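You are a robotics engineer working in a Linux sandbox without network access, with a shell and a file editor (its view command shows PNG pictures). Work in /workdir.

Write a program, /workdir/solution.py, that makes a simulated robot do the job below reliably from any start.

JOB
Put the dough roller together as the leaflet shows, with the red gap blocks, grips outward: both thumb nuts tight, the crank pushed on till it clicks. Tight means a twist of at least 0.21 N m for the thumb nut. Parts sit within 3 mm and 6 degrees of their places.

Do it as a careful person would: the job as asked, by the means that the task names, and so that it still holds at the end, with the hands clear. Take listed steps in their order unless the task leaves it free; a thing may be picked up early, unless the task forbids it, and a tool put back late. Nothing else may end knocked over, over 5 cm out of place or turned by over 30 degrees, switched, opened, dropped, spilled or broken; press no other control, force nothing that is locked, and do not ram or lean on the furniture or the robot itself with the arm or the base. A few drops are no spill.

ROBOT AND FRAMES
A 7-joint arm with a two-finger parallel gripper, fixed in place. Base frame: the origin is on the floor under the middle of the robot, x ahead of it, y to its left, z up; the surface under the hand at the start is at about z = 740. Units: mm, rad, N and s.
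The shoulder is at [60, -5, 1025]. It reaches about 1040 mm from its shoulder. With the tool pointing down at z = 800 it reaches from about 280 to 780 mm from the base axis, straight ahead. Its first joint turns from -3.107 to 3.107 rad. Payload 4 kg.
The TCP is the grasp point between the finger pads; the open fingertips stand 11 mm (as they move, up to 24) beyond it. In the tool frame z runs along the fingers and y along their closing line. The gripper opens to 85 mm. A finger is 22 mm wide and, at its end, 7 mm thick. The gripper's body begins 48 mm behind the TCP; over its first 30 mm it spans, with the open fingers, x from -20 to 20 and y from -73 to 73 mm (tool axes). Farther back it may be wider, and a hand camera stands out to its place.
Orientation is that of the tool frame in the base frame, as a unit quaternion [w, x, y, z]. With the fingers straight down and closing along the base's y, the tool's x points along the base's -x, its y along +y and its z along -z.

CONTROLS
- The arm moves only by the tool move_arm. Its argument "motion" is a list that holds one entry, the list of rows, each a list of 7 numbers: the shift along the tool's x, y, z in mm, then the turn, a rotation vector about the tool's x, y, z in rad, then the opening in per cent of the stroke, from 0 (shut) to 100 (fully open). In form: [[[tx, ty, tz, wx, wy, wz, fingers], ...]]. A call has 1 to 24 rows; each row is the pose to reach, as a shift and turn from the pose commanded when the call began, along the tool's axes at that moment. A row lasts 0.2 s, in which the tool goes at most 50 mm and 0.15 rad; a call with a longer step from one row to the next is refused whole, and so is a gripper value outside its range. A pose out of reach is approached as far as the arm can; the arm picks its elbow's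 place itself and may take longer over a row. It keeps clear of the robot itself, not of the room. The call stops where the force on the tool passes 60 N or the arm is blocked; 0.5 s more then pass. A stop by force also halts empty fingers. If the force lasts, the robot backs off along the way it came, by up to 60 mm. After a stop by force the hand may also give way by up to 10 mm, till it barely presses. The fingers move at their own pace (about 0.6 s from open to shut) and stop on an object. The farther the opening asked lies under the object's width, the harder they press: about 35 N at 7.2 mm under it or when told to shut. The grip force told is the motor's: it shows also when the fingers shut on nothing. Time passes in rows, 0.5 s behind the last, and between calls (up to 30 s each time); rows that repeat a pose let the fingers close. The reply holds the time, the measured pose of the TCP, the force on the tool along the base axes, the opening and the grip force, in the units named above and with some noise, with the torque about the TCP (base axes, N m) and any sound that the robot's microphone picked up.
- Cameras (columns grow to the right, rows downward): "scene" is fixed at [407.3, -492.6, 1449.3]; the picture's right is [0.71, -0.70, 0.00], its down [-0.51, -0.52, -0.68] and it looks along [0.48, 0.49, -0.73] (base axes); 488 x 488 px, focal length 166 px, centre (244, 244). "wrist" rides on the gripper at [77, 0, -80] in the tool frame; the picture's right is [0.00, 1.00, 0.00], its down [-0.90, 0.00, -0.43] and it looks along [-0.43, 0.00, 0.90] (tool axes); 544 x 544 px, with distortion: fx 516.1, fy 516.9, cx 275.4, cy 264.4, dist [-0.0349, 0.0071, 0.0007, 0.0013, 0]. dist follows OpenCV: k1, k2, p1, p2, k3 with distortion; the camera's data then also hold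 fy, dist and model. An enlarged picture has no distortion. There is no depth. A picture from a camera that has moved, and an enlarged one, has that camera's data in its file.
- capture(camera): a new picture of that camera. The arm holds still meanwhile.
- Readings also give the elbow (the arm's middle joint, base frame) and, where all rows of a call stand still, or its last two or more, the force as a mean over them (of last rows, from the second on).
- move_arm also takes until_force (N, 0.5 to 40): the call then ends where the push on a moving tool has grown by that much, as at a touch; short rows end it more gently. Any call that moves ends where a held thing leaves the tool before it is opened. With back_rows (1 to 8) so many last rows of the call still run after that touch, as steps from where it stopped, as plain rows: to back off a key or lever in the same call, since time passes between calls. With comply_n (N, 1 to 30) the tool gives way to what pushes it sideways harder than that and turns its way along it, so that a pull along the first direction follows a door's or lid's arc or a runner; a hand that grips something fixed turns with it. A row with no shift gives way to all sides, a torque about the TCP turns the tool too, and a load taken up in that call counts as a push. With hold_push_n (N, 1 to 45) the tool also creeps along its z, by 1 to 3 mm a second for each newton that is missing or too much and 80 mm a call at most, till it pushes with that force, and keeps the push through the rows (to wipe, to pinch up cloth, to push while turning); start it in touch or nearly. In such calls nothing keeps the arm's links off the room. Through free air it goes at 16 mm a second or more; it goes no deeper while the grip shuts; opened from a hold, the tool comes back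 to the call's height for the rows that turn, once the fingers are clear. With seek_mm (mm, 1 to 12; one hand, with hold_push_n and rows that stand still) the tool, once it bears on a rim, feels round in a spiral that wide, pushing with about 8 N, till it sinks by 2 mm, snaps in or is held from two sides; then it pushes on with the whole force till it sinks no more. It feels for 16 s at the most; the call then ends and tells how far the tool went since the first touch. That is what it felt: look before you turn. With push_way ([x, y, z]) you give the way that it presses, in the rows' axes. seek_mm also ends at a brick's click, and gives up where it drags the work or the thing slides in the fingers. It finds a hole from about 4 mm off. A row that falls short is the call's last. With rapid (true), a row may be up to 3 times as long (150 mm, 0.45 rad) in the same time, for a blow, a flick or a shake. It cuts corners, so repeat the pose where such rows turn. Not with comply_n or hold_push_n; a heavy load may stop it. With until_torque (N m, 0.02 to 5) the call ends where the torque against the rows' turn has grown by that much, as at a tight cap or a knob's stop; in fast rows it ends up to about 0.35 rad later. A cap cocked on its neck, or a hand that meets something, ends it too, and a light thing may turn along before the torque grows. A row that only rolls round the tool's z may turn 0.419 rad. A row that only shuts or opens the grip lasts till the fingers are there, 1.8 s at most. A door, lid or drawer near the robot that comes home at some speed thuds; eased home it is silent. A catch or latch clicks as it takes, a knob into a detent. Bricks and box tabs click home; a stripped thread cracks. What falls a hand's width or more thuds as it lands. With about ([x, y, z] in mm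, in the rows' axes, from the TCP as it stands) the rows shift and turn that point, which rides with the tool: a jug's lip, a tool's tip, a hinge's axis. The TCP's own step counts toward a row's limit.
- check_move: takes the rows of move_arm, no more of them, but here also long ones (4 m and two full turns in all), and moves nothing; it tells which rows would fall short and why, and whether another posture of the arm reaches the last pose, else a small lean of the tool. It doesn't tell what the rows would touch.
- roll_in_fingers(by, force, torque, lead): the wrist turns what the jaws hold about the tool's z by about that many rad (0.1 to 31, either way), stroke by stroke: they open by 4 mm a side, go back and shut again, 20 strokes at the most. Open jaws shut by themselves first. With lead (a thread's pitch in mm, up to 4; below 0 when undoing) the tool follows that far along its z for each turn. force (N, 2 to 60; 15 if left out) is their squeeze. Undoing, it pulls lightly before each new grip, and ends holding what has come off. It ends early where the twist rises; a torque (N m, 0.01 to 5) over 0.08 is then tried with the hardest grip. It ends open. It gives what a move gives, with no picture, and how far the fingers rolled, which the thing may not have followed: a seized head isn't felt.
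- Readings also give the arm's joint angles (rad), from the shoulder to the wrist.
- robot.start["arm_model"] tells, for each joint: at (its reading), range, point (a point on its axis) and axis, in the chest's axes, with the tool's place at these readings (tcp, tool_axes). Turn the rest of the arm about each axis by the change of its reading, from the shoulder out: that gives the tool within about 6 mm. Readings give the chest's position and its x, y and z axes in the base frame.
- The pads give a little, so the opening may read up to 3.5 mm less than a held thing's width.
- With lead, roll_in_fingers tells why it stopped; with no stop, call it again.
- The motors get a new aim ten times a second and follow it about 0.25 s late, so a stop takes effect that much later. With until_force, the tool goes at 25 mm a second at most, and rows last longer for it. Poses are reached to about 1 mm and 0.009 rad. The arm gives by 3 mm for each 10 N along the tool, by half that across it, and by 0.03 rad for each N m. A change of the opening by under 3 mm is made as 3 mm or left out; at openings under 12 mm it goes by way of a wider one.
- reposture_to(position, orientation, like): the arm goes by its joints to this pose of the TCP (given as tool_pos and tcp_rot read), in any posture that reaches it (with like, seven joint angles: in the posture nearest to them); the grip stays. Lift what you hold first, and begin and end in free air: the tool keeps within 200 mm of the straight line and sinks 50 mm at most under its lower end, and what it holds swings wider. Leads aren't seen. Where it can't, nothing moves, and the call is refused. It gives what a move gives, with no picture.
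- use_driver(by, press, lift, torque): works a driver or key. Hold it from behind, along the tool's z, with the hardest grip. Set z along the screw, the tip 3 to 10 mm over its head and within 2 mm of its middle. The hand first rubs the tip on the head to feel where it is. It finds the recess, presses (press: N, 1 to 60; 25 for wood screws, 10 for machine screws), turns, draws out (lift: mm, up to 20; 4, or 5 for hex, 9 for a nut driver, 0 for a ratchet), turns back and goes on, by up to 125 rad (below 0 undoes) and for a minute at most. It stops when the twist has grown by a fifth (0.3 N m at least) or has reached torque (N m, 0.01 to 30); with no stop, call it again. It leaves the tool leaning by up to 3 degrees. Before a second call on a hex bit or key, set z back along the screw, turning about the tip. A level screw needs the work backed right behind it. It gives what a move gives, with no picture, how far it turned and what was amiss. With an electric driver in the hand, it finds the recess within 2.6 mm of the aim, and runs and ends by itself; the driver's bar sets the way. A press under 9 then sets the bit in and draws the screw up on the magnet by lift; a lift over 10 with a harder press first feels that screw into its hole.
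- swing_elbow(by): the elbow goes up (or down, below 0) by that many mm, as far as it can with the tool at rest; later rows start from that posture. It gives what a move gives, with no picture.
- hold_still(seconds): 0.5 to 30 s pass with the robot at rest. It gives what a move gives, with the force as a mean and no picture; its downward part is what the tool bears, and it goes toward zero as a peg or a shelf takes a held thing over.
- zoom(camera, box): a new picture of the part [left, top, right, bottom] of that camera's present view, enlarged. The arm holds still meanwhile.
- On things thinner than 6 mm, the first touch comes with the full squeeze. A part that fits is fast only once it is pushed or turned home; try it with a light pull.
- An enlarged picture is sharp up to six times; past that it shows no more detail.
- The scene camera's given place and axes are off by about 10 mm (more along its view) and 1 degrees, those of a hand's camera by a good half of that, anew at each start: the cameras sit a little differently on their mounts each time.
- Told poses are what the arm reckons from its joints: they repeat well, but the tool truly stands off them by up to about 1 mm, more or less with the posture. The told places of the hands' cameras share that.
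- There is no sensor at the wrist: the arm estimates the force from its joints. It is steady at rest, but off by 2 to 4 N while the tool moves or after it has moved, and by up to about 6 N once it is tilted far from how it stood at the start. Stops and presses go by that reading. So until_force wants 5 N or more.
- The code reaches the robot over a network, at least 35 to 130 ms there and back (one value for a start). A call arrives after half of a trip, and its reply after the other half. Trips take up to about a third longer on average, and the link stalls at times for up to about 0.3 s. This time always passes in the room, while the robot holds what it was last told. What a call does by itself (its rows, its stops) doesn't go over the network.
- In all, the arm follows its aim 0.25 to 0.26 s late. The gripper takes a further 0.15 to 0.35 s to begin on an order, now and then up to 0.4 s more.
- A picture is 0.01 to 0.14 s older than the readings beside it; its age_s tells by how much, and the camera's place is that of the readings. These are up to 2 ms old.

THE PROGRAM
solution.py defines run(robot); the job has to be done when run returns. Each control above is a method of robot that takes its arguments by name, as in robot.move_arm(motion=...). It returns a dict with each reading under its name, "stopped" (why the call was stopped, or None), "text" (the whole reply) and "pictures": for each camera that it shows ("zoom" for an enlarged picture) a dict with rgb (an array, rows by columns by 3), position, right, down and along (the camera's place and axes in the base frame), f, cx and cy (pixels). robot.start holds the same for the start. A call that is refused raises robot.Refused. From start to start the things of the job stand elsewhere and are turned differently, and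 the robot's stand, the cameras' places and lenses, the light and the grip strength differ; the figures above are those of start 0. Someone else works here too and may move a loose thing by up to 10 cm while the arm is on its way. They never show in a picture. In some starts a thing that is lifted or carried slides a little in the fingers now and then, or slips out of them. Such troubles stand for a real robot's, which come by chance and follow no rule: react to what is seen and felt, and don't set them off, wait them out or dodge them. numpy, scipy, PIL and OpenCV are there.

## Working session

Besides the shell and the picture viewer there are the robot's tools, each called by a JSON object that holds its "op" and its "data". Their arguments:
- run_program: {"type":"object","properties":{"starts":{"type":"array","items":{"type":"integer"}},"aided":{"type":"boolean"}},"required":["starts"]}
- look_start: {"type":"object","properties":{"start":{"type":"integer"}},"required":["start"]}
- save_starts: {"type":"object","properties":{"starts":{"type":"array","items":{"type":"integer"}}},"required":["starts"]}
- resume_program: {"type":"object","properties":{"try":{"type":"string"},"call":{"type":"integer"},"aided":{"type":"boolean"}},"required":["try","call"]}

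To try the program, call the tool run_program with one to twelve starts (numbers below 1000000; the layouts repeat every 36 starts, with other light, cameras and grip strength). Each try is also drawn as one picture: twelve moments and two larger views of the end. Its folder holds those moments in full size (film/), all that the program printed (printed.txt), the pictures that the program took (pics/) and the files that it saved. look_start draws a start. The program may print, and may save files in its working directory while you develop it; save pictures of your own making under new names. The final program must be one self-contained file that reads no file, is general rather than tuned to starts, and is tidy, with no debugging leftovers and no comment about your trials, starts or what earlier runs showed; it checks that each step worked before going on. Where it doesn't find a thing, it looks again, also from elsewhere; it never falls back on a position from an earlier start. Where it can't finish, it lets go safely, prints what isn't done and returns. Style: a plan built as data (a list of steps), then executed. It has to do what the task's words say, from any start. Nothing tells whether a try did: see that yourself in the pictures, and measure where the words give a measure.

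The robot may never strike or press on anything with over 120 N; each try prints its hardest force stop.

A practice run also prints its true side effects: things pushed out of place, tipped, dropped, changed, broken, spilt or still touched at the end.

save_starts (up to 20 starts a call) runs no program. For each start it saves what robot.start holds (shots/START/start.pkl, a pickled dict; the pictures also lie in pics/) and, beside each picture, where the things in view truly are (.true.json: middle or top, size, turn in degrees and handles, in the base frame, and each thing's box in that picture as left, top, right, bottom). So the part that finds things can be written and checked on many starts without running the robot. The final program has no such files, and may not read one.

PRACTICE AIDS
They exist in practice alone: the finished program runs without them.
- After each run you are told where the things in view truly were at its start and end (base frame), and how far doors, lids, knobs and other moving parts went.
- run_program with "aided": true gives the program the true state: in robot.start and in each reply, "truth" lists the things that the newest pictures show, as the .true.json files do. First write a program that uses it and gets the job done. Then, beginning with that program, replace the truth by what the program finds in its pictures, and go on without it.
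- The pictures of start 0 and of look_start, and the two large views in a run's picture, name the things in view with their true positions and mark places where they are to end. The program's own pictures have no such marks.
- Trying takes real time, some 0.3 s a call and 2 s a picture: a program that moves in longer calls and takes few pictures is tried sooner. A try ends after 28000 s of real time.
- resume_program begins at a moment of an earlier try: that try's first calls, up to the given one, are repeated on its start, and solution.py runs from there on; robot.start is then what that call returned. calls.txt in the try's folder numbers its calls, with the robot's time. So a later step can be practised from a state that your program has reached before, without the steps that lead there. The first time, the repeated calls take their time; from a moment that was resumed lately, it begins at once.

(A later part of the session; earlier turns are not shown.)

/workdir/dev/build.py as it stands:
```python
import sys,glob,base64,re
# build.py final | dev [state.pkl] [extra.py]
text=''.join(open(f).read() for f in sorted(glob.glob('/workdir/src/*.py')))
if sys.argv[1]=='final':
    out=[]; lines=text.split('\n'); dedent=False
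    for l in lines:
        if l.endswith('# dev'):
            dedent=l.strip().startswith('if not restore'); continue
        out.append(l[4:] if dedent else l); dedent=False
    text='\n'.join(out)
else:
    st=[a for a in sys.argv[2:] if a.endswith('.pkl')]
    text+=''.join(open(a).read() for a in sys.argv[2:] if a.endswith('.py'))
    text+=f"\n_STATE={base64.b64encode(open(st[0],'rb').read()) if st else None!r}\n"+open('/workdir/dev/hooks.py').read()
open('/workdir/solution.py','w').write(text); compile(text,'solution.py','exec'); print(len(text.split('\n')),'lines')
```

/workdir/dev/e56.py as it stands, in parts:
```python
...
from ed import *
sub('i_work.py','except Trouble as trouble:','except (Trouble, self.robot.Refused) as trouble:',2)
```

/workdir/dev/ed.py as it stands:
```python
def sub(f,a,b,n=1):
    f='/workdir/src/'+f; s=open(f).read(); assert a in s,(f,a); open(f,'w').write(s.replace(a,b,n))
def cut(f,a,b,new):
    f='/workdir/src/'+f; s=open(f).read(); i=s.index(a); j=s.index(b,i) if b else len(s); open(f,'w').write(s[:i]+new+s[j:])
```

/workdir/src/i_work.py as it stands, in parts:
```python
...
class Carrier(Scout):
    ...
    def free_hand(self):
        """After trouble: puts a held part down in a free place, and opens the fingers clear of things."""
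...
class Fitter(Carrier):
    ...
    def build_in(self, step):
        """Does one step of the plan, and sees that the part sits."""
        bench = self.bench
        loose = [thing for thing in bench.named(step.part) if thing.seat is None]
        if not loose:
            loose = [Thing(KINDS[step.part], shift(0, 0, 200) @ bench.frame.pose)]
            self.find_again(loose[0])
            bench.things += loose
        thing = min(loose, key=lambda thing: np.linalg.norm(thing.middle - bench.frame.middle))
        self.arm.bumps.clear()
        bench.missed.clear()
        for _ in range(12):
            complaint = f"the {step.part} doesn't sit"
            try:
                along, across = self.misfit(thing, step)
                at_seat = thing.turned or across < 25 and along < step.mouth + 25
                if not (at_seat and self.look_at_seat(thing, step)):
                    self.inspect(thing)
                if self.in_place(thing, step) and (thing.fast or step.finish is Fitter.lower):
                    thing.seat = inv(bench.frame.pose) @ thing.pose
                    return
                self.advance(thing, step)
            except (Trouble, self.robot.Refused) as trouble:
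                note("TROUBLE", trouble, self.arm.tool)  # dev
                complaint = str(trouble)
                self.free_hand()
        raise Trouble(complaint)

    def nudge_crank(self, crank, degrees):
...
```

{"op": "run_program", "data": {"starts": [265,267,268,269,270,271,273,274,276,278,279,281]}}

```text
start 265: the program ran to its end; ended at 893 s after 451 calls; force stops 0; side effects: none; picture: runs/042_start265/film.png
truly, at the start (base frame, mm): dough roller frame middle [562.0, 182.0, 813.0], turned -63.0 degrees; steel roller middle [538.0, 469.0, 768.0], turned -180.0 degrees; wooden roller middle [613.0, 479.0, 768.0], turned -180.0 degrees; feed table middle [717.0, 441.0, 789.0], turned -93.0 degrees; red gap block middle [611.0, 1.0, 764.0], turned -96.0 degrees; red gap block middle [768.0, 3.0, 764.0], turned 110.0 degrees; top bridge middle [750.0, -149.0, 760.0], turned 93.0 degrees; thumb nut middle [546.0, 27.0, 757.0], turned -19.0 degrees; thumb nut middle [453.0, -4.0, 747.0], turned 73.0 degrees; roller crank middle [646.0, -83.0, 761.0], turned 0.0 degrees; blue gap block middle [585.0, -169.0, 763.0], turned -90.0 degrees; blue gap block middle [585.0, -111.0, 763.0], turned 90.0 degrees; crank board middle [630.0, -80.0, 745.0], turned -90.0 degrees
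truly, at the end (base frame, mm): dough roller frame middle [562.0, 182.0, 813.0], turned -63.0 degrees; steel roller middle [581.0, 181.0, 800.0], turned -153.0 degrees; wooden roller middle [577.0, 190.0, 840.0], turned 27.0 degrees; feed table middle [530.0, 166.0, 793.0], turned -63.0 degrees; red gap block middle [614.0, 117.0, 820.0], turned -63.0 degrees; red gap block middle [540.0, 263.0, 820.0], turned 117.0 degrees; top bridge middle [578.0, 189.0, 861.0], turned 117.0 degrees; thumb nut middle [593.0, 114.0, 877.0], turned -5.0 degrees; thumb nut middle [561.0, 266.0, 877.0], turned 69.0 degrees; roller crank middle [630.0, 83.0, 781.0], turned -154.0 degrees; dough roller leaflet middle [896.0, 216.0, 873.0], turned -90.0 degrees; crank board middle [630.0, -80.0, 745.0], turned -90.0 degrees; blue gap block middle [585.0, -111.0, 763.0], turned 90.0 degrees; blue gap block middle [585.0, -169.0, 763.0], turned -90.0 degrees; roller board middle [632.0, 469.0, 755.0], turned -90.0 degrees

start 267: the program ran to its end; ended at 1199 s after 717 calls; force stops 0; side effects: none; picture: runs/042_start267/film.png
truly, at the start (base frame, mm): dough roller frame middle [730.0, -47.0, 813.0], turned 145.0 degrees; steel roller middle [760.0, -320.0, 768.0], turned -1.0 degrees; wooden roller middle [684.0, -328.0, 768.0], turned -1.0 degrees; feed table middle [605.0, -245.0, 789.0], turned -65.0 degrees; red gap block middle [655.0, 163.0, 764.0], turned 69.0 degrees; red gap block middle [685.0, 107.0, 754.0], turned 121.0 degrees; top bridge middle [572.0, 230.0, 765.0], turned 90.0 degrees; thumb nut middle [846.0, 157.0, 747.0], turned -55.0 degrees; thumb nut middle [750.0, 146.0, 757.0], turned 143.0 degrees; roller crank middle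 [654.0, 233.0, 761.0], turned 180.0 degrees; dough roller leaflet middle [407.0, 45.0, 873.0], turned 92.0 degrees; crank board middle [670.0, 230.0, 745.0], turned 90.0 degrees
truly, at the end (base frame, mm): dough roller frame middle [731.0, -47.0, 813.0], turned 145.0 degrees; steel roller middle [713.0, -56.0, 800.0], turned 55.0 degrees; wooden roller middle [721.0, -62.0, 840.0], turned 55.0 degrees; feed table middle [751.0, -18.0, 793.0], turned -35.0 degrees; red gap block middle [654.0, -15.0, 820.0], turned 145.0 degrees; top bridge middle [720.0, -61.0, 861.0], turned -35.0 degrees; thumb nut middle [771.0, -121.0, 877.0], turned -96.0 degrees; thumb nut middle [670.0, -3.0, 877.0], turned 150.0 degrees; roller crank middle [622.0, 6.0, 781.0], turned -123.0 degrees; dough roller leaflet middle [407.0, 45.0, 873.0], turned 92.0 degrees; crank board middle [670.0, 230.0, 745.0], turned 90.0 degrees; roller board middle [665.0, -318.0, 755.0], turned 89.0 degrees

start 268: the program ran to its end; ended at 1514 s after 825 calls; force stops 0; side effects: none; picture: runs/042_start268/film.png
truly, at the start (base frame, mm): dough roller frame middle [647.0, -102.0, 813.0], turned 178.0 degrees; steel roller middle [665.0, -372.0, 768.0], turned -2.0 degrees; wooden roller middle [590.0, -379.0, 768.0], turned -2.0 degrees; feed table middle [512.0, -437.0, 789.0], turned -90.0 degrees; red gap block middle [480.0, 53.0, 756.0], turned -67.0 degrees; red gap block middle [662.0, 255.0, 764.0], turned 137.0 degrees; top bridge middle [473.0, 201.0, 765.0], turned 93.0 degrees; thumb nut middle [632.0, 129.0, 757.0], turned 178.0 degrees; thumb nut middle [688.0, 11.0, 747.0], turned -102.0 degrees; roller crank middle [555.0, 208.0, 761.0],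 turned -177.0 degrees; dough roller leaflet middle [306.0, -102.0, 873.0], turned 91.0 degrees; roller board middle [571.0, -369.0, 755.0], turned 88.0 degrees
truly, at the end (base frame, mm): dough roller frame middle [647.0, -102.0, 813.0], turned 178.0 degrees; steel roller middle [637.0, -119.0, 800.0], turned 88.0 degrees; wooden roller middle [648.0, -119.0, 840.0], turned -92.0 degrees; feed table middle [648.0, -66.0, 793.0], turned 178.0 degrees; red gap block middle [566.0, -116.0, 820.0], turned 178.0 degrees; top bridge middle [646.0, -119.0, 861.0], turned -2.0 degrees; thumb nut middle [721.0, -142.0, 877.0], turned 100.0 degrees; thumb nut middle [572.0, -97.0, 877.0], turned -138.0 degrees; roller crank middle [528.0, -115.0, 781.0], turned 87.0 degrees; dough roller leaflet middle [306.0, -102.0, 873.0], turned 91.0 degrees; roller board middle [565.0, -368.0, 755.0], turned 89.0 degrees; crank board middle [571.0, 206.0, 745.0], turned 93.0 degrees

start 269: the program ran to its end; ended at 952 s after 489 calls; force stops 0; side effects: none; picture: runs/042_start269/film.png
truly, at the start (base frame, mm): dough roller frame middle [537.0, -68.0, 813.0], turned -150.0 degrees; steel roller middle [662.0, -327.0, 768.0], turned 3.0 degrees; wooden roller middle [587.0, -340.0, 768.0], turned 3.0 degrees; feed table middle [443.0, -335.0, 774.0], turned 14.0 degrees; red gap block middle [565.0, 146.0, 764.0], turned -90.0 degrees; red gap block middle [522.0, 131.0, 764.0], turned 89.0 degrees; top bridge middle [463.0, 217.0, 765.0], turned 92.0 degrees; thumb nut middle [654.0, 231.0, 757.0], turned -176.0 degrees; thumb nut middle [743.0, 118.0, 747.0], turned 111.0 degrees; roller crank middle [546.0, 224.0, 761.0], turned -178.0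 degrees; blue gap block middle [603.0, 311.0, 763.0], turned 92.0 degrees; blue gap block middle [605.0, 253.0, 763.0], turned -88.0 degrees; crank board middle [561.0, 221.0, 745.0], turned 92.0 degrees; dough roller leaflet middle [305.0, -60.0, 873.0], turned 90.0 degrees
truly, at the end (base frame, mm): dough roller frame middle [537.0, -68.0, 813.0], turned -150.0 degrees; steel roller middle [537.0, -88.0, 800.0], turned 120.0 degrees; wooden roller middle [545.0, -84.0, 840.0], turned 120.0 degrees; feed table middle [519.0, -38.0, 793.0], turned -150.0 degrees; red gap block middle [474.0, -124.0, 820.0], turned -150.0 degrees; top bridge middle [545.0, -83.0, 861.0], turned 30.0 degrees; thumb nut middle [620.0, -63.0, 877.0], turned 79.0 degrees; thumb nut middle [470.0, -103.0, 877.0], turned 63.0 degrees; roller crank middle [442.0, -142.0, 781.0], turned 119.0 degrees; dough roller leaflet middle [305.0, -60.0, 873.0], turned 90.0 degrees; roller board middle [568.0, -331.0, 755.0], turned 93.0 degrees

start 270: the program ran to its end; ended at 1135 s after 657 calls; force stops 0; side effects: none; picture: runs/042_start270/film.png
truly, at the start (base frame, mm): dough roller frame middle [645.0, 8.0, 813.0], turned 105.0 degrees; steel roller middle [664.0, -240.0, 768.0], turned 0.0 degrees; wooden roller middle [589.0, -250.0, 768.0], turned 0.0 degrees; feed table middle [483.0, -282.0, 789.0], turned -84.0 degrees; red gap block middle [573.0, 394.0, 764.0], turned 13.0 degrees; red gap block middle [666.0, 407.0, 764.0], turned -105.0 degrees; top bridge middle [472.0, 330.0, 765.0], turned 90.0 degrees; thumb nut middle [634.0, 167.0, 747.0], turned 105.0 degrees; thumb nut middle [706.0, 197.0, 747.0], turned 47.0 degrees; roller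 crank middle [555.0, 333.0, 761.0], turned 180.0 degrees; dough roller leaflet middle [305.0, 40.0, 873.0], turned 90.0 degrees; crank board middle [570.0, 330.0, 745.0], turned 90.0 degrees; blue gap block middle [615.0, 361.0, 763.0], turned -90.0 degrees
truly, at the end (base frame, mm): dough roller frame middle [645.0, 8.0, 813.0], turned 105.0 degrees; steel roller middle [625.0, 13.0, 800.0], turned 15.0 degrees; wooden roller middle [627.0, 3.0, 840.0], turned 15.0 degrees; feed table middle [679.0, 17.0, 793.0], turned -75.0 degrees; red gap block middle [606.0, 83.0, 820.0], turned 105.0 degrees; top bridge middle [627.0, 5.0, 861.0], turned -75.0 degrees; thumb nut middle [627.0, 81.0, 877.0], turned 76.0 degrees; thumb nut middle [628.0, -74.0, 877.0], turned -35.0 degrees; roller crank middle [597.0, 119.0, 781.0], turned -164.0 degrees; crank board middle [570.0, 330.0, 745.0], turned 90.0 degrees; blue gap block middle [615.0, 361.0, 763.0], turned -90.0 degrees; dough roller leaflet middle [305.0, 40.0, 873.0], turned 90.0 degrees; blue gap block middle [615.0, 419.0, 763.0], turned 90.0 degrees; roller board middle [570.0, -240.0, 755.0], turned 90.0 degrees

start 271: the program ran to its end; ended at 1108 s after 641 calls; force stops 0; side effects: none; picture: runs/042_start271/film.png
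truly, at the start (base frame, mm): dough roller frame middle [624.0, -82.0, 813.0], turned -165.0 degrees; steel roller middle [705.0, -311.0, 768.0], turned -1.0 degrees; wooden roller middle [630.0, -320.0, 768.0], turned -1.0 degrees; feed table middle [540.0, -414.0, 770.0], turned 49.0 degrees; red gap block middle [737.0, 286.0, 764.0], turned 69.0 degrees; red gap block middle [594.0, 148.0, 764.0], turned -34.0 degrees; top bridge middle [490.0, 267.0, 760.0], turned 106.0 degrees; thumb nut middle [814.0, 75.0, 747.0], turned 48.0 degrees; thumb nut middle [712.0, 73.0, 747.0], turned -72.0 degrees; roller crank middle [605.0, 233.0, 761.0], turned 180.0 degrees; dough roller leaflet middle [351.0, -71.0, 873.0], turned 91.0 degrees; crank board middle [620.0, 230.0, 745.0], turned 90.0 degrees; blue gap block middle [665.0, 261.0, 763.0], turned -90.0 degrees; blue gap block middle [665.0, 319.0, 763.0], turned 90.0 degrees
truly, at the end (base frame, mm): dough roller frame middle [624.0, -82.0, 813.0], turned -165.0 degrees; steel roller middle [619.0, -102.0, 800.0], turned 105.0 degrees; wooden roller middle [629.0, -99.0, 840.0], turned 105.0 degrees; feed table middle [615.0, -46.0, 793.0], turned 15.0 degrees; red gap block middle [549.0, -120.0, 820.0], turned -165.0 degrees; top bridge middle [628.0, -99.0, 861.0], turned 15.0 degrees; thumb nut middle [706.0, -99.0, 877.0], turned 25.0 degrees; roller crank middle [513.0, -130.0, 781.0], turned 96.0 degrees; dough roller leaflet middle [351.0, -71.0, 873.0], turned 91.0 degrees; roller board middle [611.0, -310.0, 755.0], turned 89.0 degrees

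start 273: the program ran to its end; ended at 911 s after 465 calls; force stops 0; side effects: none; picture: runs/042_start273/film.png
truly, at the start (base frame, mm): dough roller frame middle [593.0, 31.0, 813.0], turned -134.0 degrees; steel roller middle [538.0, 305.0, 768.0], turned -179.0 degrees; wooden roller middle [613.0, 316.0, 768.0], turned -179.0 degrees; feed table middle [737.0, 346.0, 768.0], turned 18.0 degrees; red gap block middle [626.0, -400.0, 764.0], turned -31.0 degrees; red gap block middle [620.0, -233.0, 764.0], turned -50.0 degrees; top bridge middle [725.0, -302.0, 765.0], turned -90.0 degrees; thumb nut middle [562.0, -197.0, 757.0], turned 146.0 degrees; thumb nut middle [506.0, -127.0, 747.0], turned -12.0 degrees; roller crank middle [643.0, -305.0, 761.0], turned 0.0 degrees; roller board middle [632.0, 306.0, 755.0], turned -89.0 degrees
truly, at the end (base frame, mm): dough roller frame middle [593.0, 31.0, 813.0], turned -134.0 degrees; steel roller middle [599.0, 12.0, 800.0], turned 136.0 degrees; wooden roller middle [607.0, 19.0, 840.0], turned 136.0 degrees; feed table middle [568.0, 56.0, 793.0], turned -134.0 degrees; red gap block middle [663.0, 78.0, 820.0], turned 46.0 degrees; red gap block middle [549.0, -40.0, 820.0], turned -134.0 degrees; top bridge middle [606.0, 18.0, 861.0], turned 46.0 degrees; thumb nut middle [672.0, 59.0, 877.0], turned 113.0 degrees; thumb nut middle [539.0, -21.0, 877.0], turned 9.0 degrees; roller crank middle [523.0, -66.0, 781.0], turned 135.0 degrees; crank board middle [627.0, -302.0, 745.0], turned -90.0 degrees; blue gap block middle [582.0, -390.0, 763.0], turned -90.0 degrees; dough roller leaflet middle [896.0, -8.0, 873.0], turned -88.0 degrees

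start 274: the program ran to its end; ended at 1149 s after 665 calls; force stops 0; side effects: none; picture: runs/042_start274/film.png
truly, at the start (base frame, mm): dough roller frame middle [688.0, -53.0, 813.0], turned -172.0 degrees; steel roller middle [756.0, -314.0, 768.0], turned 2.0 degrees; wooden roller middle [681.0, -327.0, 768.0], turned 2.0 degrees; feed table middle [581.0, -308.0, 789.0], turned 6.0 degrees; red gap block middle [550.0, 76.0, 750.0], turned -159.0 degrees; top bridge middle [563.0, 232.0, 765.0], turned 88.0 degrees; thumb nut middle [726.0, 63.0, 747.0], turned 176.0 degrees; roller crank middle [646.0, 233.0, 761.0], turned 178.0 degrees; dough roller leaflet middle [405.0, -60.0, 873.0], turned 90.0 degrees; roller board middle [662.0, -318.0, 755.0], turned 92.0 degrees
truly, at the end (base frame, mm): dough roller frame middle [688.0, -53.0, 813.0], turned -172.0 degrees; steel roller middle [681.0, -72.0, 800.0], turned 98.0 degrees; wooden roller middle [691.0, -71.0, 840.0], turned 98.0 degrees; feed table middle [683.0, -18.0, 793.0], turned 8.0 degrees; red gap block middle [609.0, -81.0, 820.0], turned -174.0 degrees; top bridge middle [691.0, -70.0, 861.0], turned 7.0 degrees; thumb nut middle [613.0, -61.0, 877.0], turned 17.0 degrees; thumb nut middle [767.0, -80.0, 877.0], turned -99.0 degrees; roller crank middle [573.0, -87.0, 781.0], turned -82.0 degrees; dough roller leaflet middle [405.0, -60.0, 873.0], turned 90.0 degrees; roller board middle [661.0, -318.0, 755.0], turned 92.0 degrees; crank board middle [661.0, 229.0, 745.0], turned 88.0 degrees

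start 276: the program ran to its end; ended at 990 s after 538 calls; force stops 0; side effects: none; picture: runs/042_start276/film.png
truly, at the start (base frame, mm): dough roller frame middle [635.0, 97.0, 813.0], turned 12.0 degrees; steel roller middle [588.0, 328.0, 768.0], turned 177.0 degrees; wooden roller middle [663.0, 334.0, 768.0], turned 177.0 degrees; feed table middle [803.0, 367.0, 775.0], turned 105.0 degrees; red gap block middle [649.0, -149.0, 764.0], turned -149.0 degrees; red gap block middle [635.0, -210.0, 764.0], turned -90.0 degrees; top bridge middle [790.0, -217.0, 765.0], turned -95.0 degrees; thumb nut middle [552.0, -243.0, 757.0], turned -20.0 degrees; thumb nut middle [490.0, -95.0, 747.0], turned 69.0 degrees; roller crank middle [696.0, -233.0, 761.0], turned 0.0 degrees; roller board middle [681.0, 322.0, 755.0], turned -93.0 degrees
truly, at the end (base frame, mm): dough roller frame middle [635.0, 97.0, 813.0], turned 12.0 degrees; steel roller middle [641.0, 116.0, 800.0], turned -78.0 degrees; wooden roller middle [631.0, 114.0, 840.0], turned 102.0 degrees; feed table middle [643.0, 62.0, 793.0], turned 12.0 degrees; red gap block middle [711.0, 131.0, 820.0], turned 11.0 degrees; red gap block middle [551.0, 97.0, 820.0], turned -168.0 degrees; top bridge middle [632.0, 114.0, 861.0], turned 12.0 degrees; thumb nut middle [554.0, 118.0, 877.0], turned -93.0 degrees; thumb nut middle [709.0, 110.0, 877.0], turned 39.0 degrees; roller crank middle [747.0, 141.0, 782.0], turned 102.0 degrees; dough roller leaflet middle [945.0, 63.0, 873.0], turned -90.0 degrees; roller board middle [681.0, 322.0, 755.0], turned -93.0 degrees; crank board middle [680.0, -230.0, 745.0], turned -90.0 degrees

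start 278: the program ran to its end; ended at 1062 s after 617 calls; force stops 0; side effects: none; picture: runs/042_start278/film.png
truly, at the start (base frame, mm): dough roller frame middle [612.0, -46.0, 813.0], turned -81.0 degrees; steel roller middle [764.0, -290.0, 768.0], turned 0.0 degrees; wooden roller middle [689.0, -300.0, 768.0], turned 0.0 degrees; feed table middle [544.0, -348.0, 775.0], turned -58.0 degrees; top bridge middle [542.0, 319.0, 765.0], turned -90.0 degrees; roller crank middle [655.0, 283.0, 761.0], turned 180.0 degrees; dough roller leaflet middle [405.0, -23.0, 873.0], turned 88.0 degrees; roller board middle [670.0, -290.0, 755.0], turned 90.0 degrees
truly, at the end (base frame, mm): dough roller frame middle [611.0, -46.0, 813.0], turned -81.0 degrees; steel roller middle [631.0, -52.0, 800.0], turned -171.0 degrees; wooden roller middle [628.0, -43.0, 840.0], turned 9.0 degrees; feed table middle [576.0, -52.0, 793.0], turned -81.0 degrees; red gap block middle [642.0, -124.0, 820.0], turned -81.0 degrees; top bridge middle [629.0, -44.0, 861.0], turned 99.0 degrees; thumb nut middle [621.0, -121.0, 877.0], turned 17.0 degrees; thumb nut middle [637.0, 34.0, 877.0], turned 23.0 degrees; roller crank middle [648.0, -161.0, 781.0], turned -172.0 degrees; roller board middle [669.0, -290.0, 755.0], turned 90.0 degrees; dough roller leaflet middle [405.0, -23.0, 873.0], turned 88.0 degrees

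start 279: the program ran to its end; ended at 1102 s after 601 calls; force stops 0; side effects: none; picture: runs/042_start279/film.png
truly, at the start (base frame, mm): dough roller frame middle [681.0, -55.0, 813.0], turned 85.0 degrees; steel roller middle [713.0, -349.0, 768.0], turned 0.0 degrees; wooden roller middle [638.0, -359.0, 768.0], turned 0.0 degrees; feed table middle [517.0, -419.0, 789.0], turned 23.0 degrees; red gap block middle [621.0, 302.0, 764.0], turned -132.0 degrees; red gap block middle [597.0, 155.0, 764.0], turned -129.0 degrees; top bridge middle [475.0, 244.0, 760.0], turned 139.0 degrees; thumb nut middle [817.0, 81.0, 747.0], turned -121.0 degrees; thumb nut middle [707.0, 134.0, 757.0], turned 12.0 degrees; roller crank middle [605.0, 233.0, 761.0], turned 180.0 degrees; dough roller leaflet middle [358.0, -127.0, 873.0], turned 88.0 degrees
truly, at the end (base frame, mm): dough roller frame middle [681.0, -55.0, 813.0], turned 85.0 degrees; steel roller middle [664.0, -43.0, 800.0], turned -5.0 degrees; wooden roller middle [663.0, -54.0, 840.0], turned -5.0 degrees; feed table middle [717.0, -58.0, 793.0], turned 85.0 degrees; red gap block middle [657.0, -135.0, 820.0], turned -95.0 degrees; red gap block middle [670.0, 28.0, 820.0], turned 85.0 degrees; top bridge middle [664.0, -54.0, 861.0], turned 85.0 degrees; thumb nut middle [638.0, -127.0, 877.0], turned -119.0 degrees; thumb nut middle [690.0, 19.0, 877.0], turned -55.0 degrees; roller crank middle [673.0, 66.0, 781.0], turned -6.0 degrees; blue gap block middle [665.0, 261.0, 763.0], turned -90.0 degrees; crank board middle [620.0, 230.0, 745.0], turned 90.0 degrees; blue gap block middle [665.0, 319.0, 763.0], turned 90.0 degrees; dough roller leaflet middle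 [358.0, -127.0, 873.0], turned 88.0 degrees

start 281: the program ran to its end; ended at 983 s after 540 calls; force stops 0; side effects: none; picture: runs/042_start281/film.png
truly, at the start (base frame, mm): dough roller frame middle [568.0, -10.0, 813.0], turned 143.0 degrees; steel roller middle [665.0, -317.0, 768.0], turned -6.0 degrees; wooden roller middle [590.0, -319.0, 768.0], turned -6.0 degrees; feed table middle [493.0, -360.0, 789.0], turned -5.0 degrees; red gap block middle [505.0, 241.0, 764.0], turned -90.0 degrees; red gap block middle [675.0, 384.0, 764.0], turned 123.0 degrees; top bridge middle [461.0, 372.0, 760.0], turned 100.0 degrees; thumb nut middle [669.0, 196.0, 757.0], turned 39.0 degrees; thumb nut middle [763.0, 209.0, 747.0], turned 14.0 degrees; roller crank middle [556.0, 294.0, 761.0], turned -176.0 degrees; dough roller leaflet middle [299.0, -7.0, 873.0], turned 91.0 degrees; crank board middle [572.0, 292.0, 745.0], turned 94.0 degrees
truly, at the end (base frame, mm): dough roller frame middle [568.0, -10.0, 813.0], turned 143.0 degrees; steel roller middle [550.0, -18.0, 800.0], turned 53.0 degrees; wooden roller middle [557.0, -25.0, 840.0], turned 53.0 degrees; feed table middle [589.0, 18.0, 793.0], turned 143.0 degrees; red gap block middle [492.0, 25.0, 820.0], turned 143.0 degrees; red gap block middle [623.0, -73.0, 820.0], turned -37.0 degrees; top bridge middle [557.0, -24.0, 861.0], turned -36.0 degrees; thumb nut middle [509.0, 37.0, 877.0], turned -115.0 degrees; thumb nut middle [605.0, -85.0, 877.0], turned -55.0 degrees; roller crank middle [462.0, 47.0, 781.0], turned -126.0 degrees; dough roller leaflet middle [299.0, -7.0, 873.0], turned 91.0 degrees; crank board middle [572.0, 292.0, 745.0],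 turned 94.0 degrees
```

View /workdir/runs/042_start268/film.png

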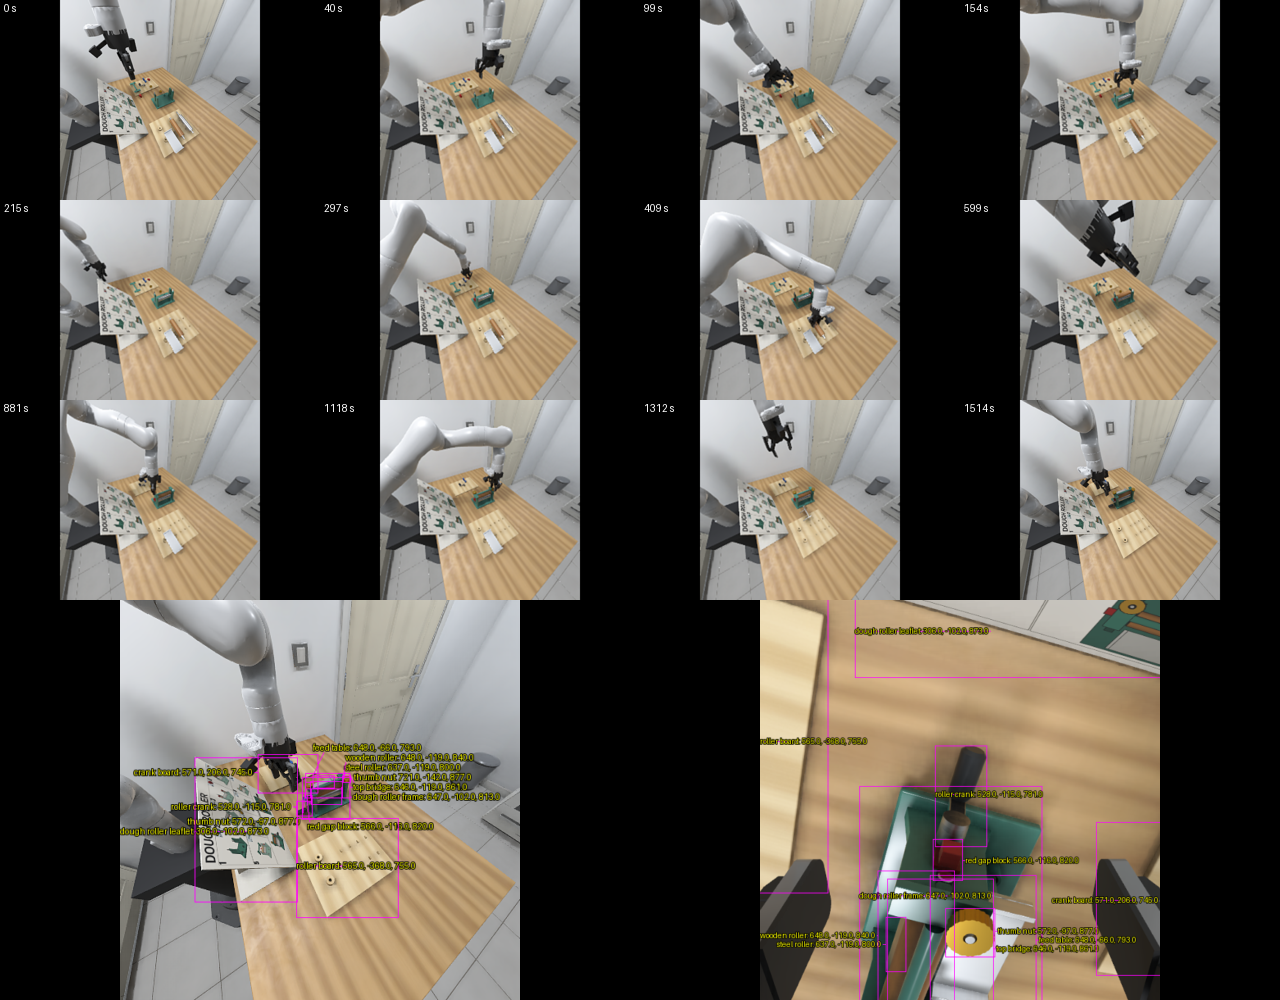

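```bash
cd /workdir; cp solution.py dev/final_e56.py; for d in runs/042_*; do echo $d $(wc -l < $d/calls.txt) rolls $(grep -c roll_in $d/calls.txt) zooms $(grep -c zoom $d/calls.txt) printed $(wc -c < $d/printed.txt); done; grep -n roll_in runs/042_start268/calls.txt; ls runs/042_start268 runs/042_start268/pics | head -20
```

```text
runs/042_start265 451 rolls 6 zooms 64 printed 0
runs/042_start267 717 rolls 4 zooms 88 printed 0
runs/042_start268 825 rolls 6 zooms 125 printed 0
runs/042_start269 489 rolls 6 zooms 64 printed 0
runs/042_start270 657 rolls 6 zooms 95 printed 0
runs/042_start271 641 rolls 6 zooms 96 printed 0
runs/042_start273 465 rolls 6 zooms 64 printed 0
runs/042_start274 665 rolls 4 zooms 76 printed 0
runs/042_start276 538 rolls 6 zooms 78 printed 0
runs/042_start278 617 rolls 6 zooms 93 printed 0
runs/042_start279 601 rolls 6 zooms 92 printed 0
runs/042_start281 540 rolls 6 zooms 82 printed 0
539:539 821.7 s roll_in_fingers
540:540 880.9 s roll_in_fingers
541:541 934.1 s roll_in_fingers
602:602 1058.3 s roll_in_fingers
603:603 1117.8 s roll_in_fingers
604:604 1182.3 s roll_in_fingers
runs/042_start268:
calls.txt
film
film.png
pics
printed.txt
solution.py

runs/042_start268/pics:
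000_scene.json
000_scene.png
000_wrist.json
000_wrist.png
008_zoom.json
008_zoom.png
011_zoom.json
011_zoom.png
017_zoom.json
017_zoom.png
022_zoom.json
```

```bash
cd /workdir; cat > dev/e57.py <<'EOF'
import sys; sys.path.insert(0,'/workdir/dev')
from ed import *
sub('i_work.py','''                complaint = str(trouble)
                self.free_hand()
''','''                complaint = str(trouble)
                print(f"Setback with the {step.part}: {complaint}.")
                self.free_hand()
''',2)
EOF
python dev/e57.py; python dev/build.py final; python dev/unused.py; diff dev/final_e56.py solution.py; python -c "import ast;ast.parse(open('solution.py').read())"
```

```text
2142 lines
unused run 2133
longest line 132 2
2069a2070
>                 print(f"Setback with the {step.part}: {complaint}.")
2099a2101
>                 print(f"Setback with the {step.part}: {complaint}.")
```

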